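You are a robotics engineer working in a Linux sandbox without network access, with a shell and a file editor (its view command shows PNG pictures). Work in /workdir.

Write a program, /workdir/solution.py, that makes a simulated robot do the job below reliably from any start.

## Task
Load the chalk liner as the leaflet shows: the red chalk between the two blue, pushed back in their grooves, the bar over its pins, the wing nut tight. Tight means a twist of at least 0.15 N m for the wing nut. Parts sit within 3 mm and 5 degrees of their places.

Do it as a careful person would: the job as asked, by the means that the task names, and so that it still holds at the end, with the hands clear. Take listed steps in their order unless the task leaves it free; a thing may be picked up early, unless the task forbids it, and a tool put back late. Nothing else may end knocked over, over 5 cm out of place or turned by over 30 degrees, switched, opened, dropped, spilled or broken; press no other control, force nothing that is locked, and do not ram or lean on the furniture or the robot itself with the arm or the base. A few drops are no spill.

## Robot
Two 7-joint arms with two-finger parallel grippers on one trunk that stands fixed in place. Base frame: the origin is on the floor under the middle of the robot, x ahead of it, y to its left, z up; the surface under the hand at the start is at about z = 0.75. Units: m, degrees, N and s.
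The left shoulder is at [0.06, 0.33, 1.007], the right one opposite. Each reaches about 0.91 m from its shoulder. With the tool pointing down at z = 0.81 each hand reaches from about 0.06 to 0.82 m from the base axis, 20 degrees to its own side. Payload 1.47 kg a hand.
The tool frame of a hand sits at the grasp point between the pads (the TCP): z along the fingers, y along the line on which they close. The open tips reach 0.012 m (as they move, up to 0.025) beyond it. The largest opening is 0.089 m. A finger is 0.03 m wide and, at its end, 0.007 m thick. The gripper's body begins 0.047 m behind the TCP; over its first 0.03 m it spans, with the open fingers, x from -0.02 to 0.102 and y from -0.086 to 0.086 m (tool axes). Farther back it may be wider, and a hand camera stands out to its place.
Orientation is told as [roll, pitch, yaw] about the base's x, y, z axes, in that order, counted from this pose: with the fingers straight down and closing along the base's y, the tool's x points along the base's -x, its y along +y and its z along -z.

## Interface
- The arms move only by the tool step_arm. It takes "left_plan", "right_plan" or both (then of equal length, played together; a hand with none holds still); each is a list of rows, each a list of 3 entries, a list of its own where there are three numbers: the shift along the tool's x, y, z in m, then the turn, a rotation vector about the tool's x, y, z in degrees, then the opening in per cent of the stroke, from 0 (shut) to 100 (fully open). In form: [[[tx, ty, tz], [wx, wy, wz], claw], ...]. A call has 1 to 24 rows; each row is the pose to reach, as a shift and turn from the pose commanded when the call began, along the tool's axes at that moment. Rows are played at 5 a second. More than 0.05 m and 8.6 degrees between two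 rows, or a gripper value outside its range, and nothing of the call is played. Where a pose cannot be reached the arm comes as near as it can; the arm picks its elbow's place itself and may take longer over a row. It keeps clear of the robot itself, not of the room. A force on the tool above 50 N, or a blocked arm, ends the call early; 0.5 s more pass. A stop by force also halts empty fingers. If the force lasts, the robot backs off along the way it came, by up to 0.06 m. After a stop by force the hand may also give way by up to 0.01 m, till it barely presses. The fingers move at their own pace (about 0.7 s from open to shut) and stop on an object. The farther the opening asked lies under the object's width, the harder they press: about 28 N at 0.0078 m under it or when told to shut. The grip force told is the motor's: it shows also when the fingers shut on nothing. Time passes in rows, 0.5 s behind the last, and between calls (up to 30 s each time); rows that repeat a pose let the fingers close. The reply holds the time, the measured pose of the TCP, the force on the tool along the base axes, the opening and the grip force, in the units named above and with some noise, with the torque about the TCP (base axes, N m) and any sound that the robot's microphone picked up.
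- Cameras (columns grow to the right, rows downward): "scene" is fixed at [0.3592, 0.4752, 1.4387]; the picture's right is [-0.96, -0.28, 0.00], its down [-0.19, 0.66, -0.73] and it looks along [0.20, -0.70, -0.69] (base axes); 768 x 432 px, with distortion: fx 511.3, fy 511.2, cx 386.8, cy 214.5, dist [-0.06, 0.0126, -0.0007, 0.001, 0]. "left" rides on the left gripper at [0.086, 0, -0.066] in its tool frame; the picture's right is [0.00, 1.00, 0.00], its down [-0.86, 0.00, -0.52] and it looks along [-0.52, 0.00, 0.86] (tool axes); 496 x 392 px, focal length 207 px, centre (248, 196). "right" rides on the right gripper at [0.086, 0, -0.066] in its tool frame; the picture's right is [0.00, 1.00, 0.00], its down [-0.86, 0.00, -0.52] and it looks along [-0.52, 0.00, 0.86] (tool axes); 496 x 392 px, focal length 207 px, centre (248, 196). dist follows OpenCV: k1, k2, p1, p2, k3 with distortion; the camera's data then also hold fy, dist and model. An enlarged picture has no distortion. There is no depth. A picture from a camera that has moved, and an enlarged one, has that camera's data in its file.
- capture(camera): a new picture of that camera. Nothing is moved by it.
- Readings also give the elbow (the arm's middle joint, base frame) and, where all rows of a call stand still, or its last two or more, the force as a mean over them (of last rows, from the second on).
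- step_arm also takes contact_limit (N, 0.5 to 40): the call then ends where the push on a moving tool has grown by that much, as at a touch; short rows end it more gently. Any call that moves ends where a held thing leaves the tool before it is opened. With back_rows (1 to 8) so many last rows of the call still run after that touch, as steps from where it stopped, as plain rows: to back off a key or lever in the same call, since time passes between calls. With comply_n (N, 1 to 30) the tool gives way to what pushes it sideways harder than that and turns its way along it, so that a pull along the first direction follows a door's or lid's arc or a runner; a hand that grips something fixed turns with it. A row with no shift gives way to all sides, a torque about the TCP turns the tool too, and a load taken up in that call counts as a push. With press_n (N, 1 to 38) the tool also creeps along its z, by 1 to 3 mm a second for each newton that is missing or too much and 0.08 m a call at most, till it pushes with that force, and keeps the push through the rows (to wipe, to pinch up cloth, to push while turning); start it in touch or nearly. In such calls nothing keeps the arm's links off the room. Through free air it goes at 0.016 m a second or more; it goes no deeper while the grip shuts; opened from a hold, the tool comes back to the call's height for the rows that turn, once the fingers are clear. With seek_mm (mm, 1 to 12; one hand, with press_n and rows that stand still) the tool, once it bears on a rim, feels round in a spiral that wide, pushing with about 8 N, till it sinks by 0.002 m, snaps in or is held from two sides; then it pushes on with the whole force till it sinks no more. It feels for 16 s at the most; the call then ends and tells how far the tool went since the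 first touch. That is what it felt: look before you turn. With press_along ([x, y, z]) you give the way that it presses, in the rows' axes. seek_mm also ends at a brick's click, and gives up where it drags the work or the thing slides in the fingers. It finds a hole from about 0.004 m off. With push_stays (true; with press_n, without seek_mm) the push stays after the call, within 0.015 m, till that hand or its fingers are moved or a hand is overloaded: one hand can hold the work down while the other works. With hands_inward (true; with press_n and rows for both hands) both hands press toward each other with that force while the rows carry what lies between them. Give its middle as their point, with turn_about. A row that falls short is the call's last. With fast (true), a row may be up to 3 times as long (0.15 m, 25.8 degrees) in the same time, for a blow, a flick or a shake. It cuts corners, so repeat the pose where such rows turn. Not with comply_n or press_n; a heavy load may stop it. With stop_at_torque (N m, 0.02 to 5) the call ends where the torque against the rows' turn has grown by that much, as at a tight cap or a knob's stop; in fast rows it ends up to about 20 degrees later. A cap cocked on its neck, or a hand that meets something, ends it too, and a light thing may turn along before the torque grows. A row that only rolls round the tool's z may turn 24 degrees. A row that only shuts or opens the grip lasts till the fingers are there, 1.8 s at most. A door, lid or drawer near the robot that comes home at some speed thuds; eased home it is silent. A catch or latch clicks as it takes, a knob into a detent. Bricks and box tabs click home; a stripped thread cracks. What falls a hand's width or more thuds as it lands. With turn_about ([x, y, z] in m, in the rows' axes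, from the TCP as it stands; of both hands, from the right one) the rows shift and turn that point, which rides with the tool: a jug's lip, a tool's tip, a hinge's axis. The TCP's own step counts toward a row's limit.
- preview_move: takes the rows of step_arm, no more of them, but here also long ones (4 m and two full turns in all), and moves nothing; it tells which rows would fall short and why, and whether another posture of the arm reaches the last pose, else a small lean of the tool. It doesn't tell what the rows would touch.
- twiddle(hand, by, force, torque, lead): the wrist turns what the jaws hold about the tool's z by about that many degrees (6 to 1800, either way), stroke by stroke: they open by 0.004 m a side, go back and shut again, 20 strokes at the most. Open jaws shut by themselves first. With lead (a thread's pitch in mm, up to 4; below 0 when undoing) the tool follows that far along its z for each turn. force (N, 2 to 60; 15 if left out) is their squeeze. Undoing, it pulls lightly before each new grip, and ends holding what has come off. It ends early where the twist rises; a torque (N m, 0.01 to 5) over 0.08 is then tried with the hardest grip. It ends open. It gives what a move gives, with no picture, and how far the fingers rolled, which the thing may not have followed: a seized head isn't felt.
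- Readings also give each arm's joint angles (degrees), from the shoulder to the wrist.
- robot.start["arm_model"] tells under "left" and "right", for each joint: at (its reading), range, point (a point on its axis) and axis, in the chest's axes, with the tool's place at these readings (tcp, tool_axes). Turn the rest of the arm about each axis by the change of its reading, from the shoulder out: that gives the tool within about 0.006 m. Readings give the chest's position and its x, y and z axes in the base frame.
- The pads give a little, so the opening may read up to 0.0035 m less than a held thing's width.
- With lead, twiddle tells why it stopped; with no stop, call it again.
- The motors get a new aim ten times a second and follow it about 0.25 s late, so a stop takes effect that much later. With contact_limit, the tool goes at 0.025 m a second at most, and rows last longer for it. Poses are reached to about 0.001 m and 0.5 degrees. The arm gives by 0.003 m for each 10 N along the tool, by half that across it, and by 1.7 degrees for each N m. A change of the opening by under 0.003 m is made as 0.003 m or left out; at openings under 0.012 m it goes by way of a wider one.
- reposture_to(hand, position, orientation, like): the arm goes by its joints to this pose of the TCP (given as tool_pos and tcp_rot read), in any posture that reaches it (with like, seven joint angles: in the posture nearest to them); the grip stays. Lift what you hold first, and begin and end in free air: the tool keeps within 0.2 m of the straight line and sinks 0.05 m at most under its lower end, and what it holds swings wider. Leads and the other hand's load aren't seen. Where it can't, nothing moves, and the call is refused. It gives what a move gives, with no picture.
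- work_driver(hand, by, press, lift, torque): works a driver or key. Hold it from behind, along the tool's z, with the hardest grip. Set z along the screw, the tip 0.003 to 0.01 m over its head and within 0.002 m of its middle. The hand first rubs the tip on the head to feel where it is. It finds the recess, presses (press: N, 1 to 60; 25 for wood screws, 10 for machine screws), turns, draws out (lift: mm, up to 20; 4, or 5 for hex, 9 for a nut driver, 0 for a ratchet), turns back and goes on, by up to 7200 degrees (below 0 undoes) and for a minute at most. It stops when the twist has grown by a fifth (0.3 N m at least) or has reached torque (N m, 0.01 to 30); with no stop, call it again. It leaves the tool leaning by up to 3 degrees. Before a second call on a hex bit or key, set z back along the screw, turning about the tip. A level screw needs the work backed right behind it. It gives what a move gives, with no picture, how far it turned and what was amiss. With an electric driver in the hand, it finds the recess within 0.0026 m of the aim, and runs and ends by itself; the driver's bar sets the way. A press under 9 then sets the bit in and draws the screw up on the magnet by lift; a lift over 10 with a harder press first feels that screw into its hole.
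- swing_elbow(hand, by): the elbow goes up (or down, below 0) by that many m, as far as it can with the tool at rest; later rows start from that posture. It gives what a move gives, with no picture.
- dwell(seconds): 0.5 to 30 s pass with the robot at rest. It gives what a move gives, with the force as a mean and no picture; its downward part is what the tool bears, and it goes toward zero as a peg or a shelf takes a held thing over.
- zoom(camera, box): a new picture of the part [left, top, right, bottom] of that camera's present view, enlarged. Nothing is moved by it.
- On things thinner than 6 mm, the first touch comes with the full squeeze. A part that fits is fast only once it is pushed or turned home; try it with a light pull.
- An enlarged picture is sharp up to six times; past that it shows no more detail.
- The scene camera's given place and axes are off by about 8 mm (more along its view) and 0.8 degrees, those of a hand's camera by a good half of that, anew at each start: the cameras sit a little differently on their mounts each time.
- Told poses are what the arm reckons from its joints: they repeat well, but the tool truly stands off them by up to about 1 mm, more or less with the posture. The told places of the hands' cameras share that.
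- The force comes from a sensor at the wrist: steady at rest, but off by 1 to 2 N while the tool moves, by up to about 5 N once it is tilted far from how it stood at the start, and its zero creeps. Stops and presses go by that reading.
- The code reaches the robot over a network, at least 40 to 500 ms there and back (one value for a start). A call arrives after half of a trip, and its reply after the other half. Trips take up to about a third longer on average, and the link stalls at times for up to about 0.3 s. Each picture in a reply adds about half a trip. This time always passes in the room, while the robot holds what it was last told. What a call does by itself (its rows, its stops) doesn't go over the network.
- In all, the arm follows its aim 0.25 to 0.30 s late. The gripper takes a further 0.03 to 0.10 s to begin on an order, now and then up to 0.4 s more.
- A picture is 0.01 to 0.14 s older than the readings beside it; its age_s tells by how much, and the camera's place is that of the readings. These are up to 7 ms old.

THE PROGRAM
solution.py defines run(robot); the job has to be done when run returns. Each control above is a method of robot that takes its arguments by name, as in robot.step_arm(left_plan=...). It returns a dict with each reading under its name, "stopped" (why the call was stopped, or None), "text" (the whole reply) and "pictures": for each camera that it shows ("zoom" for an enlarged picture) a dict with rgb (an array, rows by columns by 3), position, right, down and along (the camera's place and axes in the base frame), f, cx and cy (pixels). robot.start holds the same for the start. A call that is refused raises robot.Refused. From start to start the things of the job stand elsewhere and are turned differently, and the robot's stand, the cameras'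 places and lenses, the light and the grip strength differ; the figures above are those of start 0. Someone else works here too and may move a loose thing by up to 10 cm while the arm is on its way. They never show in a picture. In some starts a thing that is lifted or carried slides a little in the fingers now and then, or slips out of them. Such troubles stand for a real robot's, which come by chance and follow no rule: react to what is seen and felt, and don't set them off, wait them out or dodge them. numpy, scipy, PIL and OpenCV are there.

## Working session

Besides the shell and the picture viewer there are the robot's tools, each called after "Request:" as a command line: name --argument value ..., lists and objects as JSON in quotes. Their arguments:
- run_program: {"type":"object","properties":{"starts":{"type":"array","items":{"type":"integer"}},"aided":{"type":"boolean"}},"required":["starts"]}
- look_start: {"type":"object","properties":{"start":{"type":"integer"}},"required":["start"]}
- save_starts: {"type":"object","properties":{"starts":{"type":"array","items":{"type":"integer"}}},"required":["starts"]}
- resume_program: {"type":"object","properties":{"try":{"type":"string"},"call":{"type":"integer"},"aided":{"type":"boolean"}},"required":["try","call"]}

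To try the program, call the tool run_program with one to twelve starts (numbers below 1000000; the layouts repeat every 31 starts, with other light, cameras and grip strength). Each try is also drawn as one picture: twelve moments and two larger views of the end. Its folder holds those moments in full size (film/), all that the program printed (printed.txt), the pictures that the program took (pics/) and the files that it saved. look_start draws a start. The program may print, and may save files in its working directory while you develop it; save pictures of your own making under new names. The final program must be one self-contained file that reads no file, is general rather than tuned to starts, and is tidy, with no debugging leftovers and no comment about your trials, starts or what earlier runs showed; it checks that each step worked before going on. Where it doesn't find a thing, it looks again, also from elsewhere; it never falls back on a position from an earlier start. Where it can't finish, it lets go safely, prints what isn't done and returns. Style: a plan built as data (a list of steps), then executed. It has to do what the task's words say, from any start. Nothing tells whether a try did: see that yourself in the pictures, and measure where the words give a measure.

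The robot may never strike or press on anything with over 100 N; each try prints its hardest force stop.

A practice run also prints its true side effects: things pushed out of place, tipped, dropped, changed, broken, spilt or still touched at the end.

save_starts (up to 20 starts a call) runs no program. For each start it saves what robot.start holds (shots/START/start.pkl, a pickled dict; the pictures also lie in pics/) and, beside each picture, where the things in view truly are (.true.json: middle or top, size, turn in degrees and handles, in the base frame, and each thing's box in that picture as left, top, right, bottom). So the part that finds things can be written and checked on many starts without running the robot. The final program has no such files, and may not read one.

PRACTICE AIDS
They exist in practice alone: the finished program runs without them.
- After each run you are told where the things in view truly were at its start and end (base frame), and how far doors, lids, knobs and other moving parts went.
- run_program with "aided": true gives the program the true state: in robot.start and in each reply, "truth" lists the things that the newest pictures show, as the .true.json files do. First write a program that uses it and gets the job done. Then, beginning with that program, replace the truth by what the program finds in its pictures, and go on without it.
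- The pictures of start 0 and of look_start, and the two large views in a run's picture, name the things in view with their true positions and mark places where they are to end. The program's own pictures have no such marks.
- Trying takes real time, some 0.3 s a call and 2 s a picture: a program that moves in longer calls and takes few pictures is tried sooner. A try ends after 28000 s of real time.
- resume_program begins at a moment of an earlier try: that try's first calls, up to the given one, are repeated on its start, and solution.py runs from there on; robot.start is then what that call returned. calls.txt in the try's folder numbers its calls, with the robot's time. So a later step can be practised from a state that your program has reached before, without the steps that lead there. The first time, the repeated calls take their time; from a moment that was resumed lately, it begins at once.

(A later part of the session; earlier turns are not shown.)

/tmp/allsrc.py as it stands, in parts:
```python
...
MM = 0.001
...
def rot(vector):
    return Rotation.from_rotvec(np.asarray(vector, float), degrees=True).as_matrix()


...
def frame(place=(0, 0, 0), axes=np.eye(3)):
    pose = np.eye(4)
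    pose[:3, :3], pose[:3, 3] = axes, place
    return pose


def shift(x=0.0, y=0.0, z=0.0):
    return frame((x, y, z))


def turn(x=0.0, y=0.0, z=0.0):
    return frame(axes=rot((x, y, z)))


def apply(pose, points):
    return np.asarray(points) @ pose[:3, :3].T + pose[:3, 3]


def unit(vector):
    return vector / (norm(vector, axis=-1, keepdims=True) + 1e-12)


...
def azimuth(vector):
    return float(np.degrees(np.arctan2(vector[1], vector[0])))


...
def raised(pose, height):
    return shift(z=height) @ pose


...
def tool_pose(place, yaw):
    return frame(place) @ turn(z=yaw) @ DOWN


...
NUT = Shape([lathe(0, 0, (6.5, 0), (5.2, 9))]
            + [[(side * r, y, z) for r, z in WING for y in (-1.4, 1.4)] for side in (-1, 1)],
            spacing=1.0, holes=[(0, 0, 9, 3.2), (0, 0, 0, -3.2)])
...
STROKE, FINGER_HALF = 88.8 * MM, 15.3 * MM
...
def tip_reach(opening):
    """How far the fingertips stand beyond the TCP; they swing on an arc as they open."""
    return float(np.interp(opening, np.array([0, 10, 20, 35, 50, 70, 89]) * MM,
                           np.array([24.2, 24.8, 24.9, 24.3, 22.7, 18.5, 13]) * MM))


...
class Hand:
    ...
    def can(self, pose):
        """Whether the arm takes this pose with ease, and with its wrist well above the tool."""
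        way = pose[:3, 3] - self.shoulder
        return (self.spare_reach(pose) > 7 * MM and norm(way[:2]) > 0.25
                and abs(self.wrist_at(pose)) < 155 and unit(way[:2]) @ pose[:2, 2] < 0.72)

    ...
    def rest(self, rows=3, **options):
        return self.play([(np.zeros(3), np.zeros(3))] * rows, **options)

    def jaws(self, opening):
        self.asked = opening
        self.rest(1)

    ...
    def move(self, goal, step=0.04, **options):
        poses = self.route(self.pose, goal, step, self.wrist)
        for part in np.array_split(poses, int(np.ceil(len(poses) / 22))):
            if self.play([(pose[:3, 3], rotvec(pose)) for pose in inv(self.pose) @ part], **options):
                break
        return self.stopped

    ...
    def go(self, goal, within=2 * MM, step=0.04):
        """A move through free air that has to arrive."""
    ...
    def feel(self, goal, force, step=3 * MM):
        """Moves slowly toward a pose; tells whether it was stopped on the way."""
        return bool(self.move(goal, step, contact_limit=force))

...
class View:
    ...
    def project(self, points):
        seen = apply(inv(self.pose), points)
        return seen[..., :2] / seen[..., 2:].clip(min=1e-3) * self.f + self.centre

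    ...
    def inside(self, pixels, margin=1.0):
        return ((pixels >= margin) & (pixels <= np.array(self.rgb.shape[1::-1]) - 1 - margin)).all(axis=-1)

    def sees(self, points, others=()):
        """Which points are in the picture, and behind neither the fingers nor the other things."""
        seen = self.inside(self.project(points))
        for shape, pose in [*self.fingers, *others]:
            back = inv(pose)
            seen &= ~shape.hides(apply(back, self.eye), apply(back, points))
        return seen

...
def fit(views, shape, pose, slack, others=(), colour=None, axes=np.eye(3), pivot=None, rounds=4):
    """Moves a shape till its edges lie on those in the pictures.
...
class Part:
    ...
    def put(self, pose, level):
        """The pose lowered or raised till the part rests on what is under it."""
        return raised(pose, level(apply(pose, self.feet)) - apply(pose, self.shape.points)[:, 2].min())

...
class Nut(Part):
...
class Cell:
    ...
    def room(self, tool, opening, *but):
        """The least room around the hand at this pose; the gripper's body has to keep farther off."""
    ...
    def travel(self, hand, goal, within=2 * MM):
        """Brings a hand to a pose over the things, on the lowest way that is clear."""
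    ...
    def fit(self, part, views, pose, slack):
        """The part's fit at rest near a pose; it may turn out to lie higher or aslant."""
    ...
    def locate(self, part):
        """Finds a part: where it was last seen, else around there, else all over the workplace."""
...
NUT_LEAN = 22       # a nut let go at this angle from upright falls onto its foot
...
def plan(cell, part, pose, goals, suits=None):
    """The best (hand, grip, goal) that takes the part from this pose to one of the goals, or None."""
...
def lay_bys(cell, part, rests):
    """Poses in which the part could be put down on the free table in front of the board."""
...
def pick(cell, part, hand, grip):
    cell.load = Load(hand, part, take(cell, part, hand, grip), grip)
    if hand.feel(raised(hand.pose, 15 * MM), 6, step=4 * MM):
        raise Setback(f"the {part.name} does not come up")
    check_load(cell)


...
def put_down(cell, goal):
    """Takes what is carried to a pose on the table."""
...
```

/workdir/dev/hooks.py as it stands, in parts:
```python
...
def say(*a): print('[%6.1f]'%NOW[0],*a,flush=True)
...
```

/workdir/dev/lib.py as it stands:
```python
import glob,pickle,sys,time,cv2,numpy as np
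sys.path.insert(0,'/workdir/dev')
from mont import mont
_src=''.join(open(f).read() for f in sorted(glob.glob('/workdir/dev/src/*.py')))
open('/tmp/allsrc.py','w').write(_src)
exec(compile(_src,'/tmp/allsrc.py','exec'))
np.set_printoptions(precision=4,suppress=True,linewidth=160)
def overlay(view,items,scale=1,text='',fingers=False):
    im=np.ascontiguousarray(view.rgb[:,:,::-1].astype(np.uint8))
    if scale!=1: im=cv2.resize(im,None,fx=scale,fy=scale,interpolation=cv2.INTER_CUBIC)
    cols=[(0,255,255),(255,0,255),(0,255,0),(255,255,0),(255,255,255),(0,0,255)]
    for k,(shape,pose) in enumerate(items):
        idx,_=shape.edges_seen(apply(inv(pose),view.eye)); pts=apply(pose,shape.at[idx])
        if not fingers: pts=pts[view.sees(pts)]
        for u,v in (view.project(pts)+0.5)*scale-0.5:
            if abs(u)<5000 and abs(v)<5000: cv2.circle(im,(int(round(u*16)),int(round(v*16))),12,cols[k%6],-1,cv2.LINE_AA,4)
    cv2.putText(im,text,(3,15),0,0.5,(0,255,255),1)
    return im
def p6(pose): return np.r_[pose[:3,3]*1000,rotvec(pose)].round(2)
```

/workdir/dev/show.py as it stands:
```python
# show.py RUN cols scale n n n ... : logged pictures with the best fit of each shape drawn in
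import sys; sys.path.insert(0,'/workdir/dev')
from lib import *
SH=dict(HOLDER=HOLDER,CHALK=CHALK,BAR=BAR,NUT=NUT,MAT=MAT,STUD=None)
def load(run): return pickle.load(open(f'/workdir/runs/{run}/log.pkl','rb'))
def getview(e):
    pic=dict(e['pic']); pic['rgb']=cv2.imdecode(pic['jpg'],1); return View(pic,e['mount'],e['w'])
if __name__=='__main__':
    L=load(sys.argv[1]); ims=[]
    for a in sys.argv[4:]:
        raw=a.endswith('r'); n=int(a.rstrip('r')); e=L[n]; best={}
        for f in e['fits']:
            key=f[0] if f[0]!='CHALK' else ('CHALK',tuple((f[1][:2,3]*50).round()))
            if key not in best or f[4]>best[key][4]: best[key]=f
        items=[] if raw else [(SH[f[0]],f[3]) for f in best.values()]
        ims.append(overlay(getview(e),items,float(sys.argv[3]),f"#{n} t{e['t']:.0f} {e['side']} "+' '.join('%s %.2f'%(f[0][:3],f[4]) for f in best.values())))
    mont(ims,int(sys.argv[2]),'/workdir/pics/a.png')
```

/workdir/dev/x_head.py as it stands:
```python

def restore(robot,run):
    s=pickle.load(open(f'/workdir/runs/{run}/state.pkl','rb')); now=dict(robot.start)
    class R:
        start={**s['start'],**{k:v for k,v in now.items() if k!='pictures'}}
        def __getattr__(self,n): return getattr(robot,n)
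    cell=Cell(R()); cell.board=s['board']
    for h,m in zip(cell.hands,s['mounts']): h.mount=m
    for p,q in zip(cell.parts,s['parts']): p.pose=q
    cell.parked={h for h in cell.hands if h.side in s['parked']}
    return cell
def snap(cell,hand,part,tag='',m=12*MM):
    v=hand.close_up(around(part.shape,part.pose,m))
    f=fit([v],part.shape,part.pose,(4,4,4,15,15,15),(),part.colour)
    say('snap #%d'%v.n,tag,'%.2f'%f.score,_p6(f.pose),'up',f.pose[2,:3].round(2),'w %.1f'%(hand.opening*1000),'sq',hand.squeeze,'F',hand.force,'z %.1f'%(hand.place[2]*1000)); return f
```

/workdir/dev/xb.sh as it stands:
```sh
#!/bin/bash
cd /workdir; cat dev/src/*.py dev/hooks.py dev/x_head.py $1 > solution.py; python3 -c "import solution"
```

Request:
run_program --starts '[27,28]' --aided true

```text
start 27: the program ran to its end; ended at 144 s after 47 calls; force stops 0; side effects: none; picture: runs/021_start27/film.png
truly, at the start (base frame, m): blue chalk middle [0.576, -0.235, 0.775], turned -90.0 degrees; red chalk middle [0.531, -0.235, 0.775], turned -90.0 degrees; blue chalk middle [0.621, -0.235, 0.775], turned -90.0 degrees; clamp bar middle [0.57, 0.17, 0.774], turned 180.0 degrees; wing nut middle [0.658, 0.177, 0.768], turned -70.0 degrees; liner holder middle [0.575, -0.008, 0.781], turned 180.0 degrees; liner parts board middle [0.595, -0.03, 0.764], turned -90.0 degrees
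truly, at the end (base frame, m): blue chalk middle [0.576, -0.235, 0.775], turned -90.0 degrees; red chalk middle [0.531, -0.235, 0.775], turned -90.0 degrees; blue chalk middle [0.621, -0.235, 0.775], turned -90.0 degrees; clamp bar middle [0.57, 0.17, 0.774], turned 180.0 degrees; wing nut middle [0.658, 0.177, 0.768], turned -70.0 degrees; liner parts board middle [0.595, -0.03, 0.764], turned -90.0 degrees; liner holder middle [0.575, -0.008, 0.781], turned 180.0 degrees; liner leaflet middle [0.817, -0.034, 0.883], turned -90.0 degrees; index card middle [0.66, 0.37, 0.751], turned -87.0 degrees; rubber stamp middle [0.76, 0.38, 0.789], turned -85.0 degrees; ink pad middle [0.9, 0.38, 0.758], turned -90.0 degrees; manila folder cover middle [0.726, -0.52, 0.759], turned to -0.0 degrees (shut 0.0, open 182.0); stationery drawer middle [0.364, 0.05, 0.637], slid to 0.0 (shut 0.0, open 0.27); white-clipped folder cover middle [0.739, -0.508, 0.766], turned to -0.0 degrees (shut 0.0, open 182.0); navy folder cover middle [0.727, -0.548, 0.754], turned to -0.0 degrees (shut 0.0, open 182.0); navy folder middle [0.732, -0.535, 0.752], turned -97.0 degrees
truly, parts that move: manila folder cover turns from 0 (shut) to 182 (open) degrees: -0 at the start, -0 to -0 on the way, -0 at the end; white-clipped folder cover turns from 0 (shut) to 182 (open) degrees: -0 at the start, -0 to -0 on the way, -0 at the end; navy folder cover turns from 0 (shut) to 182 (open) degrees: -0 at the start, -0 to -0 on the way, -0 at the end; stationery drawer slides from 0 (shut) to 270 (open) mm: 0 at the start, 0 to 0 on the way, 0 at the end
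[   7.7]   reposture right [49.3, -25.5, -62.8, 120.1, -23.5, 73.4, -94.1] -> [-112.0, 48.5, 112.3, 117.4, -43.9, 87.1, -77.1]
[  19.6]   reposture left [-7.3, -10.2, -15.1, 120.9, -3.1, 69.1, -111.2] -> [-112.3, 48.6, 112.5, 117.6, -43.9, 86.8, -77.4]
[  26.6]   spin 90 {} wrist -110 -> -27 moved [0.5 0.  0.4] z 932.3 F [0. 0. 0.] M [ 0.   -0.01 -0.01] w 88.7
[  29.8]   spin 90 {} wrist -27 -> 56 moved [-0.1 -0.4  0. ] z 932.1 F [ 0.  -0.3  0. ] M [ 0.04  0.   -0.01] w 88.7
[  32.9]   spin 90 {} wrist 56 -> 140 moved [-0.1  0.1 -0.4] z 932.1 F [ 0.  -0.1 -0.1] M [ 0.03 -0.01 -0.02] w 88.7
[  40.9] STOP right stopped in row 12 (right hand): the force on the tool changed by as much as was asked; the commanded pose now  at [426.3 -24.5 774.5] F [ 0.2 -0.2  0.1] M [0.05 0.03 0.  ]
[  82.0]   reposture right [-16.9, -9.8, -6.2, 120.6, -1.2, 69.0, -112.6] -> [-112.2, 48.8, 112.4, 117.5, -43.9, 86.9, -77.2]
[  88.7]   spin -90 {} wrist 112 -> 27 moved [-0.2  0.2 -0.4] z 931.7 F [0.  0.  0.2] M [-0.01  0.   -0.01] w 88.7
[  91.9]   spin -90 {} wrist 28 -> -56 moved [-0.3 -0.6  0.9] z 932.7 F [ 0.   0.3 -0.4] M [-0.05 -0.01 -0.01] w 88.7
[  95.3]   spin -90 {} wrist -56 -> -140 moved [-0.3  0.  -0.8] z 931.6 F [-0.2  0.2 -0.1] M [-0.03 -0.02 -0.01] w 88.7
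[ 103.1] STOP left stopped in row 13 (left hand): the force on the tool changed by as much as was asked; the commanded pose now l at [425.7 -23.9 774.3] F [-0.3  0.4  1. ] M [-0.04 -0.02 -0.01]
[ 136.8]   confirm holder #8 True best 0.82 574.7 -24.8 762.9 -0.2 -0.0 0.8
[ 139.3]   confirm wing nut #9 True best 0.68 665.4 179.6 764.3 75.0 -53.3 -55.1

start 28: the program ran to its end; ended at 119 s after 50 calls; force stops 0; side effects: none; picture: runs/021_start28/film.png
truly, at the start (base frame, m): blue chalk middle [0.676, -0.335, 0.775], turned -90.0 degrees; red chalk middle [0.631, -0.335, 0.775], turned -90.0 degrees; blue chalk middle [0.721, -0.335, 0.775], turned -90.0 degrees; clamp bar middle [0.67, 0.07, 0.774], turned 180.0 degrees; wing nut middle [0.759, 0.08, 0.768], turned -36.0 degrees; liner holder middle [0.675, -0.108, 0.781], turned 180.0 degrees
truly, at the end (base frame, m): blue chalk middle [0.676, -0.335, 0.775], turned -90.0 degrees; red chalk middle [0.631, -0.335, 0.775], turned -90.0 degrees; blue chalk middle [0.721, -0.335, 0.775], turned -90.0 degrees; clamp bar middle [0.67, 0.07, 0.774], turned 180.0 degrees; wing nut middle [0.759, 0.08, 0.768], turned -36.0 degrees; index card middle [0.76, 0.27, 0.751], turned -87.0 degrees; liner parts board middle [0.695, -0.13, 0.764], turned -90.0 degrees; liner holder middle [0.675, -0.108, 0.781], turned 180.0 degrees; rubber stamp middle [0.86, 0.28, 0.789], turned -85.0 degrees; liner leaflet middle [0.92, -0.149, 0.883], turned -90.0 degrees; ink pad middle [1.0, 0.28, 0.758], turned -90.0 degrees; stationery drawer middle [0.464, -0.05, 0.637], slid to 0.0 (shut 0.0, open 0.27); pay envelope middle [1.118, -0.048, 0.804], turned 2.0 degrees; card box middle [1.118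, -0.05, 0.792], turned -87.0 degrees
truly, parts that move: stationery drawer slides from 0 (shut) to 270 (open) mm: 0 at the start, 0 to 0 on the way, 0 at the end
[  11.1]   reposture right [-43.5, -10.4, 18.7, 120.9, 3.5, 69.0, -116.3] -> [-112.1, 48.8, 112.3, 117.4, -44.0, 86.9, -77.3]
[  22.6]   reposture left [-29.4, -9.6, 5.5, 120.6, 0.9, 69.0, -114.3] -> [-112.1, 48.6, 112.4, 117.5, -44.1, 87.0, -77.3]
[  30.4]   spin 90 {} wrist -112 -> -26 moved [-0.2  0.4  0.3] z 930.2 F [0.1 0.  0.4] M [0.01 0.02 0.01] w 88.7
[  33.5]   spin 90 {} wrist -26 -> 58 moved [0.5 0.6 0.4] z 930.6 F [0.3 0.1 0.2] M [-0.01  0.04  0.01] w 88.7
[  36.7]   spin 90 {} wrist 57 -> 142 moved [-0.3 -0.3  0.5] z 930.8 F [-0.4 -0.1  0.5] M [ 0.   -0.05  0.01] w 88.7
[  44.3] STOP right stopped in row 12 (right hand): the force on the tool changed by as much as was asked; the commanded pose now  at [ 526.2 -124.8  774.3] F [-0.1  0.2  0.4] M [-0.03  0.    0.01]
[  76.8]   reposture right [-41.0, -10.4, 16.2, 120.9, 3.3, 69.1, -115.9] -> [-112.1, 48.7, 112.4, 117.5, -44.1, 87.0, -77.2]
[  84.4]   spin -90 {} wrist 123 -> 35 moved [-0.2 -0.1 -0.5] z 931.9 F [ 0.2  0.  -0.1] M [-0.01  0.04  0.01] w 88.7
[  87.6]   spin -90 {} wrist 35 -> -54 moved [-0.5 -0.5 -0.2] z 931.8 F [-0.3  0.  -0.1] M [ 0.   -0.04  0.02] w 88.7
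[  90.7]   spin -90 {} wrist -54 -> -141 moved [-0.3 -0.3  0. ] z 932.2 F [ 0.5 -0.3 -0.3] M [0.05 0.07 0.01] w 88.7
[  99.1] STOP left stopped in row 12 (left hand): the force on the tool changed by as much as was asked; the commanded pose now l at [ 522.2 -123.6  775.2] F [0.1 0.1 0.2] M [0.   0.04 0.  ]
[ 107.1]   confirm holder #8 True best 0.79 676.1 -125.2 764.1 -0.2 -0.0 0.8
[ 114.1]   confirm wing nut #10 True best 0.65 763.8 86.6 769.4 91.6 -15.2 -40.0
```

```bash
cd /workdir; python3 dev/show.py 021_start27 2 1.5 9r 9; cp pics/a.png pics/b1.png; python3 dev/show.py 021_start28 2 1.5 10r 10; python3 -c "
import cv2,numpy as np
cv2.imwrite('pics/a.png',np.vstack([cv2.imread('pics/b1.png'),cv2.imread('pics/a.png')]))"; python3 - <<'E'
import sys; sys.path.insert(0,'dev')
from show import *
for run,n in (('021_start27',9),('021_start28',10)):
    e=load(run)[n]
    for f in sorted(e['fits'],key=lambda f:-f[4])[:6]: print(run,'%.2f'%f[4],f[5],f[2],p6(f[1]),'->',p6(f[3]),f[3][2,:3].round(2))
E
```

```text
021_start27 0.68 174 (5, 5, 7, 14, 14, 5) [665.62 180.28 768.57  87.82 -42.86 -64.93] -> [665.41 179.64 764.27  74.96 -53.34 -55.14] [0.01 1.   0.05]
021_start27 0.61 179 (5, 5, 0.3, 0.6, 0.6, 16) [665.8  179.92 768.6   65.21 -68.15 -46.46] -> [665.46 180.7  768.6   68.66 -63.25 -41.08] [ 0.28  0.96 -0.01]
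021_start27 0.43 199 (5, 5, 0.3, 0.6, 0.6, 16) [665.7  180.29 768.6   86.69 -47.54 -68.87] -> [665.31 181.28 768.56  86.94 -46.09 -67.75] [-0.28  0.96 -0.01]
021_start27 0.42 198 (5, 5, 0.3, 0.6, 0.6, 5) [663.27 182.38 768.6   88.93 -39.   -61.41] -> [665.62 180.28 768.57  87.82 -42.86 -64.93] [-0.28  0.96 -0.01]
021_start27 0.35 200 (5, 5, 0.3, 0.6, 0.6, 16) [663.88 181.61 771.96 107.07 -61.82 -35.69] -> [664.02 179.73 771.97 103.17 -69.92 -40.41] [ 0.    0.87 -0.5 ]
021_start27 0.35 183 (5, 5, 0.3, 0.6, 0.6, 16) [663.64 183.84 768.6   78.4  -47.59 -23.38] -> [662.96 184.53 768.58  75.19 -53.35 -29.76] [ 0.28  0.96 -0.01]
021_start28 0.65 192 (5, 5, 0.3, 0.6, 0.6, 16) [765.15  85.73 769.5   91.62 -22.4  -46.46] -> [763.85  86.56 769.38  91.61 -15.22 -40.05] [-0.28  0.96 -0.01]
021_start28 0.65 192 (5, 5, 0.3, 0.6, 0.6, 16) [761.22  87.88 769.5   91.69   2.02 -23.38] -> [763.87  86.54 769.38  91.61 -15.18 -40.03] [-0.28  0.96 -0.01]
021_start28 0.48 199 (5, 5, 0.3, 0.6, 0.6, 16) [765.42  85.46 769.5   78.4  -47.59 -23.38] -> [764.11  86.4  769.42  81.69 -39.32 -14.88] [ 0.28  0.96 -0.01]
021_start28 0.48 199 (5, 5, 0.3, 0.6, 0.6, 16) [761.59  87.78 769.5   87.22 -25.44   0.  ] -> [764.11  86.41 769.42  81.72 -39.29 -14.86] [ 0.28  0.96 -0.01]
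021_start28 0.33 201 (5, 5, 0.3, 0.6, 0.6, 16) [762.91  85.97 772.86 116.78 -31.29 -18.07] -> [762.73  85.52 772.84 115.33 -37.56 -21.79] [-0.    0.87 -0.5 ]
021_start28 0.30 183 (5, 5, 0.3, 0.6, 0.6, 16) [767.47  81.9  769.5   86.69 -47.54 -68.87] -> [767.79  81.9  769.46  90.31 -31.1  -54.46] [-0.28  0.96 -0.01]
```

View /workdir/pics/a.png

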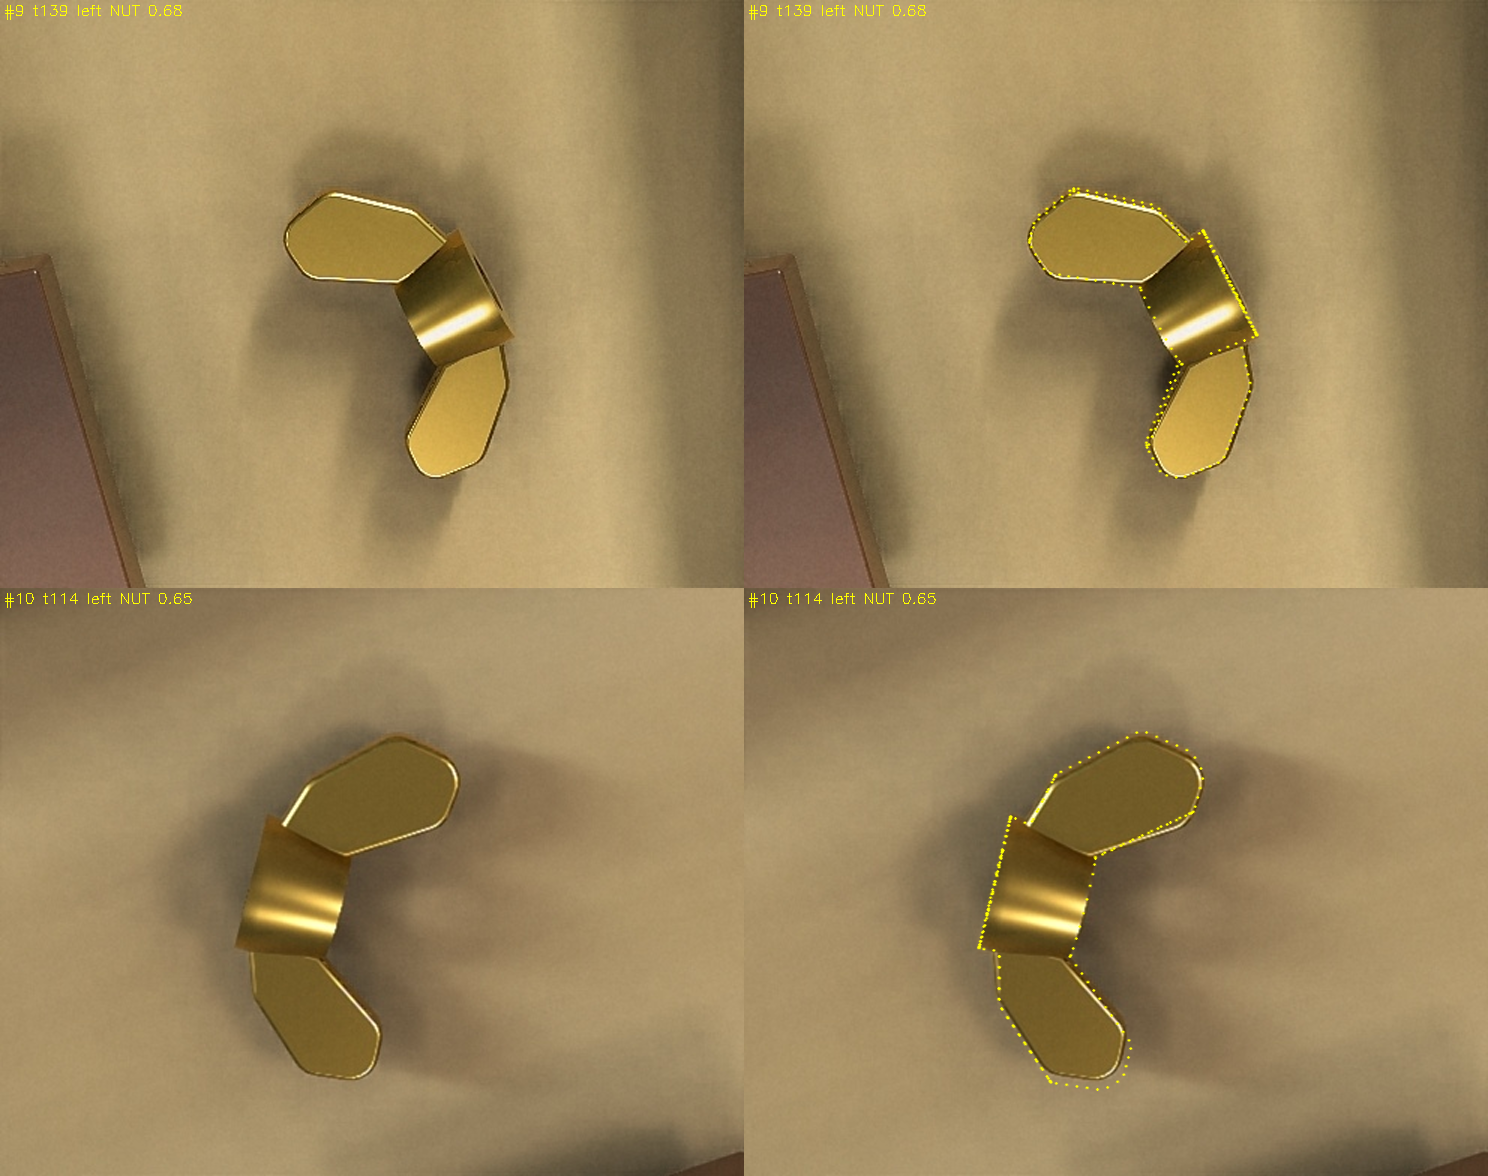

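```bash
cd /workdir; cat > dev/x1.py <<'E'

def _run(robot):
    cell=restore(robot,'021_start27'); h=cell.left; nut=cell.nut
    nut.pose=frame((0.6662,0.1789,0.7684),rot((87.9,-42.9,-65.1)))
    h.asked=STROKE
    for height,back in ((0.03,0.0),(0.09,0.45)):
      for yaw in range(0,360,45):
        tool=tool_pose(nut.place+height*Z,yaw)@shift(x=-back*height)
        if h.can(tool) and cell.room(tool,STROKE)>4*MM:
            cell.travel(h,tool); h.rest(2); snap(cell,h,nut,'yaw %d'%yaw,4*MM)
E
dev/xb.sh dev/x1.py; tail -2 runs/021_start27/calls.txt
```

```text
46 139.5 s zoom
47 144.0 s step_arm
```

Request:
resume_program --try "021_start27" --call 47 --aided true

```text
start 27: the program ran to its end; ended at 213 s after 49 calls; force stops 0; side effects: none; picture: runs/022_start27/film.png
truly, at the start (base frame, m): blue chalk middle [0.576, -0.235, 0.775], turned -90.0 degrees; red chalk middle [0.531, -0.235, 0.775], turned -90.0 degrees; blue chalk middle [0.621, -0.235, 0.775], turned -90.0 degrees; clamp bar middle [0.57, 0.17, 0.774], turned 180.0 degrees; wing nut middle [0.658, 0.177, 0.768], turned -70.0 degrees; liner holder middle [0.575, -0.008, 0.781], turned 180.0 degrees; liner parts board middle [0.595, -0.03, 0.764], turned -90.0 degrees
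truly, at the end (base frame, m): clamp bar middle [0.57, 0.17, 0.774], turned 180.0 degrees; wing nut middle [0.658, 0.177, 0.768], turned -70.0 degrees; liner parts board middle [0.595, -0.03, 0.764], turned -90.0 degrees; liner holder middle [0.575, -0.008, 0.781], turned 180.0 degrees; liner leaflet middle [0.817, -0.034, 0.883], turned -90.0 degrees; index card middle [0.66, 0.37, 0.751], turned -87.0 degrees; rubber stamp middle [0.76, 0.38, 0.789], turned -85.0 degrees; ink pad middle [0.9, 0.38, 0.758], turned -90.0 degrees; manila folder cover middle [0.726, -0.52, 0.759], turned to -0.0 degrees (shut 0.0, open 182.0); pay envelope middle [1.018, 0.052, 0.804], turned 2.0 degrees; white-clipped folder cover middle [0.739, -0.508, 0.766], turned to -0.0 degrees (shut 0.0, open 182.0); navy folder cover middle [0.727, -0.548, 0.754], turned to -0.0 degrees (shut 0.0, open 182.0); stationery drawer middle [0.364, 0.05, 0.637], slid to 0.0 (shut 0.0, open 0.27); card box middle [1.018, 0.05, 0.792], turned -87.0 degrees; navy folder middle [0.732, -0.535, 0.752], turned -97.0 degrees; white-clipped folder middle [0.745, -0.495, 0.763], turned -98.0 degrees
truly, parts that move: manila folder cover turns from 0 (shut) to 182 (open) degrees: -0 at the start, -0 to -0 on the way, -0 at the end; white-clipped folder cover turns from 0 (shut) to 182 (open) degrees: -0 at the start, -0 to -0 on the way, -0 at the end; navy folder cover turns from 0 (shut) to 182 (open) degrees: -0 at the start, -0 to -0 on the way, -0 at the end; stationery drawer slides from 0 (shut) to 270 (open) mm: 0 at the start, 0 to 0 on the way, 0 at the end
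[ 154.4] snap #0 yaw 0 0.69 666.4 180.8 768.0 79.0 -52.4 -54.2 up [-0.02  1.   -0.  ] w 88.7 sq 0.0 F [0.01 0.33 0.09] z 798.7
[ 159.8] snap #1 yaw 45 0.66 666.0 180.2 768.6 76.0 -54.6 -54.1 up [0.02 1.   0.02] w 88.7 sq 0.1 F [-0.13  0.35  0.09] z 798.6
[ 165.4] snap #2 yaw 90 0.69 665.8 180.4 769.0 76.5 -54.6 -53.0 up [0.03 1.   0.01] w 88.7 sq 0.0 F [0.02 0.15 0.  ] z 798.3
[ 172.4] snap #3 yaw 180 0.74 665.8 180.6 769.0 78.3 -54.9 -52.9 up [ 0.01  1.   -0.02] w 88.7 sq 0.1 F [-0.07  0.37  0.18] z 798.2
[ 179.4] snap #4 yaw 270 0.65 665.8 179.8 767.9 79.0 -53.9 -54.4 up [-0.02  1.   -0.01] w 88.7 sq 0.0 F [-0.1   0.27  0.17] z 798.2
[ 191.6] snap #5 yaw 0 0.71 666.2 180.1 767.8 79.6 -50.2 -56.4 up [-0.07  1.    0.02] w 88.7 sq 0.0 F [-0.13  0.39  0.05] z 858.6
[ 195.1] snap #6 yaw 45 0.67 666.7 181.0 766.3 82.1 -45.6 -59.5 up [-0.16  0.99  0.03] w 88.7 sq 0.1 F [ 0.02  0.34 -0.01] z 858.2
[ 198.5] snap #7 yaw 90 0.72 666.4 181.2 767.4 77.2 -53.6 -53.7 up [0.01 1.   0.01] w 88.7 sq 0.1 F [-0.06  0.4   0.05] z 858.6
[ 202.0] snap #8 yaw 135 0.67 665.4 181.5 764.6 77.6 -50.1 -57.4 up [-0.06  1.    0.05] w 88.7 sq 0.1 F [-0.14  0.34  0.04] z 858.1
[ 205.4] snap #9 yaw 180 0.68 665.3 181.1 766.7 79.6 -53.2 -55.0 up [-0.03  1.   -0.01] w 88.7 sq 0.1 F [-0.13  0.36  0.1 ] z 858.1
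[ 208.9] snap #10 yaw 225 0.68 665.4 180.6 767.1 79.1 -53.9 -55.1 up [-0.02  1.   -0.01] w 88.7 sq 0.1 F [-0.17  0.21  0.04] z 858.0
[ 212.3] snap #11 yaw 270 0.69 665.3 180.1 766.1 75.8 -52.7 -55.4 up [-0.01  1.    0.04] w 88.7 sq 0.1 F [-0.16  0.31  0.16] z 859.0
```

```bash
cd /workdir; python3 dev/show.py 022_start27 3 1.25 0 1 2 3 4 7
```

```text
(no output)
```

View /workdir/pics/a.png

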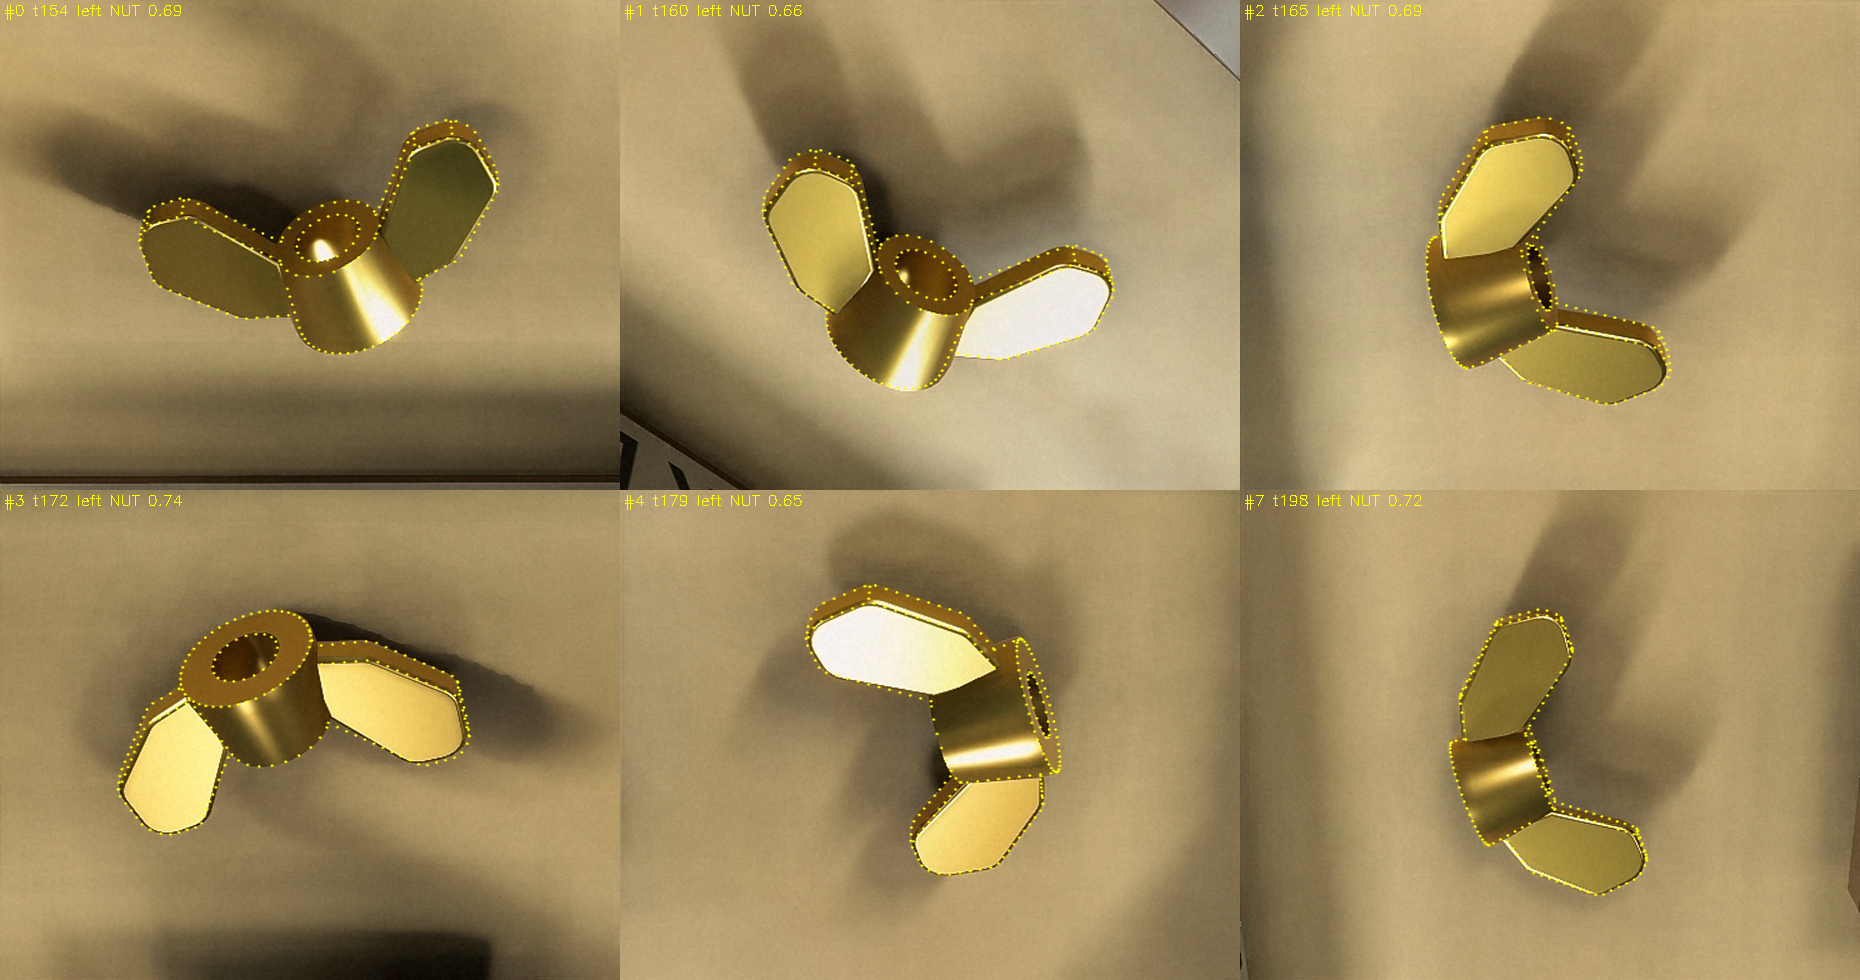

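```bash
cd /workdir; python3 - <<'E'
import sys; sys.path.insert(0,'dev')
from show import *
L=load('020_start27'); P=frame((0.6658,0.1804,0.7684),rot((78.3,-54,-54)))
ims=[]
for n,e in enumerate(L[:52]):
    v=getview(e); c=apply(P,NUT.middle)
    if v.sees(c[None]).all() and v.inside(v.project(c[None]),15).all():
        f=fit([v],NUT,P,(4,4,1,20,20,20),(),brass); px=v.f/norm(c-v.eye)/1000
        print(n,e['t'],e['side'],'px/mm %.1f'%px,'%.2f'%f.score,p6(f.pose),f.pose[2,:3].round(2))
E
grep -n "STOP\|pick\|setback\|SOUND" runs/020_start27/printed.txt | head -40 | cut -c1-220
cat > dev/x2.py <<'E'

def _run(robot):
    cell=restore(robot,'021_start27'); h=cell.left; nut=cell.nut
    Nut.ups=unit(np.array([Z,(0,1,-0.015),(0.28, 0.96, -0.015), (-0.28, 0.96, -0.015), (0, 0.866, -0.5), -Z]))
    nut.pose=frame((0.6658,0.1804,0.7684),rot((78.3,-54,-54)))
    standing = lay_bys(cell, nut, [turn(x=lean) for lean in (NUT_LEAN, -NUT_LEAN)])
    hand,grip,goal=plan(cell, nut, nut.pose, standing, tips_only)
    pick(cell,nut,hand,grip); say(hand.joints)
    put_down(cell,goal); say(hand.joints)
    snap(cell,hand,nut,'after')
    cell.locate(nut)
E
dev/xb.sh dev/x2.py
```

```text
0 25.8 left px/mm 0.6 0.41 [662.39 177.46 768.14  78.32 -55.1  -52.65] [ 0.02  1.   -0.02]
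1 29.0 left px/mm 0.5 0.35 [661.63 177.1  769.97  84.36 -67.63 -48.98] [ 0.07  0.97 -0.23]
2 32.2 left px/mm 0.7 0.24 [662.43 181.67 768.9   65.11 -70.   -38.23] [ 0.38  0.93 -0.06]
4 89.0 right px/mm 0.6 0.43 [667.97 182.93 768.53  78.53 -52.17 -55.06] [-0.03  1.    0.01]
6 95.3 right px/mm 0.7 0.50 [666.61 180.05 768.36  77.15 -55.37 -52.6 ] [ 0.03  1.   -0.01]
7 98.5 right px/mm 0.5 0.39 [666.47 180.54 766.62  65.41 -49.98 -59.59] [0.03 0.98 0.21]
43 256.5 right px/mm 2.3 0.17 [666.8  178.76 768.25  68.65 -60.65 -47.05] [0.2  0.98 0.03]
50 280.7 right px/mm 5.7 0.64 [665.93 179.2  768.23  87.51 -42.73 -67.94] [-0.31  0.95  0.  ]
51 294.4 left px/mm 7.0 0.67 [666.58 178.81 768.11  87.25 -43.14 -65.59] [-0.28  0.96 -0.  ]
9:[  41.9] STOP left stopped in row 12 (left hand): the force on the tool changed by as much as was asked; the commanded pose now l at [426.3 -22.9 774.3] F [0.3 0.3 0.7] M [-0.01  0.03  0.  ]
16:[ 105.0] STOP right stopped in row 12 (right hand): the force on the tool changed by as much as was asked; the commanded pose now  at [425.7 -23.2 774.3] F [ 0.  -0.2  0.6] M [0.01 0.   0.  ]
23:[ 111.8] pick blue chalk right cost 0.61 tool [ 620.3 -188.3  793.1] z [ 0.  0. -1.] x [ 0.01 -1.    0.  ] held 46.0 0.0 18.1 -0.0 -179.7 -0.0
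27:[ 124.2] STOP right stopped in row 1 (right hand): the held thing left the tool; the commanded pose is now the measured one at [ 620.4 -188.6  826.9] F [-0.1  0.   0.1] M [ 0.01 -0.02 -0.01]
28:  setback: the right hand was stopped: stopped in row 1 (right hand): the held thing left the tool; the commanded pose is now the measured one
36:[ 133.9] pick blue chalk right cost 0.48 tool [ 619.6 -188.7  793.1] z [ 0.  0. -1.] x [ 0.01 -1.    0.  ] held 41.5 0.0 18.1 0.0 -179.7 0.0
55:[ 167.4] pick red chalk right cost 0.61 tool [ 529.7 -188.8  793.4] z [ 0.  0. -1.] x [ 0.01 -1.    0.  ] held 46.0 -0.0 18.4 0.0 179.8 -0.0
74:[ 206.8] pick blue chalk right cost 0.61 tool [ 574.8 -188.8  793.4] z [ 0.  0. -1.] x [ 0.01 -1.    0.  ] held 46.0 -0.0 18.4 -0.0 179.8 0.0
93:[ 242.4] pick bar right cost 0.00 tool [569.4 169.9 790.8] z [ 0.  0. -1.] x [-1.   -0.01  0.  ] held 0.0 0.0 16.7 0.0 -179.7 -0.0
101:[ 268.1] STOP right stopped in row 11 (right hand): the force on the tool changed by as much as was asked; the commanded pose now  at [575.6 -45.6 807. ] F [-0.1 -0.1  0.3] M [-0.01  0.01  0.  ]
124:[ 280.7] pick wing nut left cost 1.71 tool [646.2 172.3 788.3] z [ 0.  0. -1.] x [-0.94 -0.34  0.  ] held -21.0 -0.0 19.7 -80.4 60.1 -81.3
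127:[ 299.5] STOP left stopped in row 1 (left hand): the held thing left the tool; the commanded pose is now the measured one at [647.2 170.9 786.8] F [-0.01  0.15  2.71] M [-0.05  0.05  0.  ]
128:  setback: the fingers did not shut on the wing nut
178:[ 341.9] STOP left stopped in row 13 (left hand): the force on the tool changed by as much as was asked; the commanded pose now l at [665.  193.7 798.1] F [-0.3  0.4  0.7] M [-0.04 -0.01 -0.01]
181:[ 364.8] STOP left stopped in row 13 (left hand): the force on the tool changed by as much as was asked; the commanded pose now l at [661.2 192.3 801.2] F [0.  0.1 0.3] M [-0.02 -0.01 -0.02]
184:[ 388.4] STOP left stopped in row 13 (left hand): the force on the tool changed by as much as was asked; the commanded pose now l at [661.2 191.8 801.1] F [0.1 0.1 1.3] M [-0.07 -0.03 -0.01]
187:[ 412.0] STOP left stopped in row 13 (left hand): the force on the tool changed by as much as was asked; the commanded pose now l at [661.3 191.6 801. ] F [-0.2  0.2  0.9] M [-0.05 -0.06 -0.01]
190:[ 435.3] STOP left stopped in row 13 (left hand): the force on the tool changed by as much as was asked; the commanded pose now l at [661.5 191.9 801.1] F [-0.3  0.   1.5] M [-0.02 -0.08 -0.02]
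191:  setback: the wing nut could not be taken so as to fit
241:[ 476.4] STOP left stopped in row 13 (left hand): the force on the tool changed by as much as was asked; the commanded pose now l at [660.7 192.3 801.3] F [-0.1  0.   1.2] M [-0.03 -0.05 -0.01]
244:[ 500.1] STOP left stopped in row 13 (left hand): the force on the tool changed by as much as was asked; the commanded pose now l at [660.5 192.1 801.1] F [0.  0.1 1.3] M [-0.03 -0.03 -0.02]
247:[ 523.4] STOP left stopped in row 13 (left hand): the force on the tool changed by as much as was asked; the commanded pose now l at [661.2 192.2 800.5] F [-0.1  0.3 -0.1] M [-0.02 -0.02 -0.01]
250:[ 545.6] STOP left stopped in row 12 (left hand): the force on the tool changed by as much as was asked; the commanded pose now l at [666.  192.  798.1] F [-0.2  0.1  0.4] M [-0.01 -0.01 -0.01]
253:[ 568.7] STOP left stopped in row 13 (left hand): the force on the tool changed by as much as was asked; the commanded pose now l at [663.2 191.6 801.2] F [-0.3  0.   1.1] M [-0.03 -0.07 -0.02]
254:  setback: the wing nut could not be taken so as to fit
304:[ 609.8] STOP left stopped in row 13 (left hand): the force on the tool changed by as much as was asked; the commanded pose now l at [662.7 192.  801.6] F [ 0.1 -0.6  1.4] M [-0.06 -0.03 -0.01]
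307:[ 633.5] STOP left stopped in row 13 (left hand): the force on the tool changed by as much as was asked; the commanded pose now l at [662.3 192.5 801.3] F [-0.1  0.2  0.6] M [-0.02 -0.02 -0.01]
310:[ 657.0] STOP left stopped in row 13 (left hand): the force on the tool changed by as much as was asked; the commanded pose now l at [661.5 191.9 801.3] F [0.  0.1 0.7] M [-0.03 -0.02 -0.01]
313:[ 680.8] STOP left stopped in row 14 (left hand): the force on the tool changed by as much as was asked; the commanded pose now l at [662.1 191.4 801.4] F [ 0.2 -0.1  1.3] M [-0.05 -0.01 -0.01]
316:[ 705.6] STOP left stopped in row 13 (left hand): the force on the tool changed by as much as was asked; the commanded pose now l at [661.6 192.5 800.9] F [-0.1  0.   1.6] M [-0.02 -0.06 -0.01]
317:  setback: the wing nut could not be taken so as to fit
367:[ 746.3] STOP left stopped in row 13 (left hand): the force on the tool changed by as much as was asked; the commanded pose now l at [661.4 191.4 801. ] F [ 0.3 -0.5  1.1] M [-0.03  0.01 -0.02]
370:[ 770.0] STOP left stopped in row 13 (left hand): the force on the tool changed by as much as was asked; the commanded pose now l at [660.9 192.3 801.2] F [ 0.2 -0.2  1.6] M [-0.01 -0.03 -0.01]
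373:[ 794.2] STOP left stopped in row 13 (left hand): the force on the tool changed by as much as was asked; the commanded pose now l at [660.  193.  801.2] F [-0.1 -0.2  1.2] M [ 0.03 -0.05 -0.02]
376:[ 816.9] STOP left stopped in row 13 (left hand): the force on the tool changed by as much as was asked; the commanded pose now l at [660.1 192.4 801.1] F [-0.1  0.1  1.3] M [-0.03 -0.06 -0.02]
379:[ 840.2] STOP left stopped in row 13 (left hand): the force on the tool changed by as much as was asked; the commanded pose now l at [660.6 192.7 800.9] F [-0.2  0.2  0.8] M [-0.06 -0.05 -0.01]
380:  setback: the wing nut could not be taken so as to fit
430:[ 880.5] STOP left stopped in row 13 (left hand): the force on the tool changed by as much as was asked; the commanded pose now l at [657.8 193.4 801.2] F [0.1 0.3 1.1] M [-0.04 -0.05 -0.02]
433:[ 904.7] STOP left stopped in row 13 (left hand): the force on the tool changed by as much as was asked; the commanded pose now l at [658.4 192.9 801.3] F [0.3 0.1 1.5] M [-0.05  0.   -0.03]
436:[ 927.6] STOP left stopped in row 13 (left hand): the force on the tool changed by as much as was asked; the commanded pose now l at [658.1 193.6 801.2] F [0.  0.1 0.7] M [-0.03 -0.02 -0.02]
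```

Request:
resume_program --try "021_start27" --call 47 --aided true

```text
start 27: the program ran to its end; ended at 176 s after 21 calls; force stops 0; side effects: none; picture: runs/023_start27/film.png
truly, at the start (base frame, m): blue chalk middle [0.576, -0.235, 0.775], turned -90.0 degrees; red chalk middle [0.531, -0.235, 0.775], turned -90.0 degrees; blue chalk middle [0.621, -0.235, 0.775], turned -90.0 degrees; clamp bar middle [0.57, 0.17, 0.774], turned 180.0 degrees; wing nut middle [0.658, 0.177, 0.768], turned -70.0 degrees; liner holder middle [0.575, -0.008, 0.781], turned 180.0 degrees; liner parts board middle [0.595, -0.03, 0.764], turned -90.0 degrees
truly, at the end (base frame, m): clamp bar middle [0.57, 0.17, 0.774], turned 180.0 degrees; wing nut middle [0.415, 0.038, 0.759], turned 1.0 degrees; liner holder middle [0.575, -0.008, 0.781], turned 180.0 degrees; liner parts board middle [0.595, -0.03, 0.764], turned -90.0 degrees; stationery drawer middle [0.364, 0.05, 0.637], slid to 0.0 (shut 0.0, open 0.27); manila folder cover middle [0.726, -0.52, 0.759], turned to -0.0 degrees (shut 0.0, open 182.0); white-clipped folder cover middle [0.739, -0.508, 0.766], turned to -0.0 degrees (shut 0.0, open 182.0); navy folder cover middle [0.727, -0.548, 0.754], turned to -0.0 degrees (shut 0.0, open 182.0); navy folder middle [0.732, -0.535, 0.752], turned -97.0 degrees; liner leaflet middle [0.817, -0.034, 0.883], turned -90.0 degrees; white-clipped folder middle [0.745, -0.495, 0.763], turned -98.0 degrees; index card middle [0.66, 0.37, 0.751], turned -87.0 degrees
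truly, parts that move: manila folder cover turns from 0 (shut) to 182 (open) degrees: -0 at the start, -0 to -0 on the way, -0 at the end; stationery drawer slides from 0 (shut) to 270 (open) mm: 0 at the start, 0 to 0 on the way, 0 at the end; white-clipped folder cover turns from 0 (shut) to 182 (open) degrees: -0 at the start, -0 to -0 on the way, -0 at the end; navy folder cover turns from 0 (shut) to 182 (open) degrees: -0 at the start, -0 to -0 on the way, -0 at the end
[ 144.0] pick wing nut left cost 1.58 tool [650.3 174.6 788.1] z [ 0.  0. -1.] x [-0.94 -0.35  0.  ] held -16.5 -0.0 19.7 -69.2 68.8 -69.7
[ 152.8]   see wing nut #0 True score 0.67 n 190 moved [0.1 0.4 0.1] at 665.9 180.8 768.5 78.6 -54.1 -53.3
[ 155.8]   see wing nut #1 True score 0.67 n 190 moved [ 0.3 -0.1  0. ] at 666.3 180.7 768.5 78.6 -54.2 -53.4
[ 159.4]   held #2 -17.3 -0.3 20.6 -70.7 69.5 -68.5 score ['0.65', '0.65'] w 34.7
[ 159.4] [-28.5, 58.7, 62.1, 87.7, -54.3, 67.9, -115.5]
[ 159.4] put_down 414.3 36.9 752.5 22.0 0.1 0.7 tool z [ 0.02 -0.92 -0.39] x [ 0.02 -0.39  0.92] wrist_at 35
[ 165.7]   held #3 -19.4 -0.5 22.2 -70.0 68.7 -66.7 score ['0.70', '0.71'] w 34.7
[ 171.3] [-66.5, 80.6, 64.4, 147.5, -34.8, 6.4, -74.6]
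[ 171.3] snap #4 after 0.58 414.6 38.9 749.8 0.2 -0.3 1.3 up [0. 0. 1.] w 47.5 sq 0.1 F [-0.8  1.6  0.1] z 806.3
[ 175.3]   confirm wing nut #5 True best 0.58 415.5 38.3 750.1 -0.2 0.0 1.2
```

```bash
cd /workdir; cat >> dev/x_head.py <<'E'
def refit(cell,hand,part,tag=''):
    f=snap(cell,hand,part,tag); part.pose=cell.nut.put(f.pose,partial(cell.level,part)); return f
E
cat > dev/x3.py <<'E'

def _run(robot):
    cell=restore(robot,'021_start27'); h=cell.left; nut=cell.nut
    nut.pose=frame((0.6658,0.1804,0.7684),rot((78.3,-54,-54)))
    line=unit(nut.pose[:3,0]*(1,1,0)); yaw=azimuth(line)-90
    yaw=min((yaw,yaw+180),key=lambda a:tool_pose((0,0,0),a)[0,0])
    # roll it with one finger on a wing
    h.asked=0.06
    w=apply(nut.pose,(0.014,0,0.011)); t=tool_pose(w+Z*(tip_reach(0.06)+0.0014),yaw); s=np.sign(t[:3,1]@line)
    t=t@shift(y=-s*0.0325)
    cell.travel(h,raised(t,0.02)); h.go(raised(t,0.002),step=0.004); h.feel(raised(t,-0.0042),1.5,1*MM); h.rest(2); refit(cell,h,nut,'poked')
    h.go(raised(t,0.03)); refit(cell,h,nut,'rolled')
    p=apply(nut.pose,Nut.tips.point); p[2]=0.762+tip_reach(0.035)+0.0001
    t=tool_pose(p,yaw); h.asked=0.047
    h.go(raised(t,0.02),0.7*MM); h.go(raised(t,0.006),0.7*MM,step=0.004); h.feel(t,3); refit(cell,h,nut,'down')
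    for w in (42,38.5,35,31.5,27.5):
        h.jaws(w*MM); h.rest(2); refit(cell,h,nut,'w%s'%w)
    h.move(raised(h.pose,0.015),0.004); snap(cell,h,nut,'up',0.02)
E
dev/xb.sh dev/x3.py
```

```text
(no output)
```

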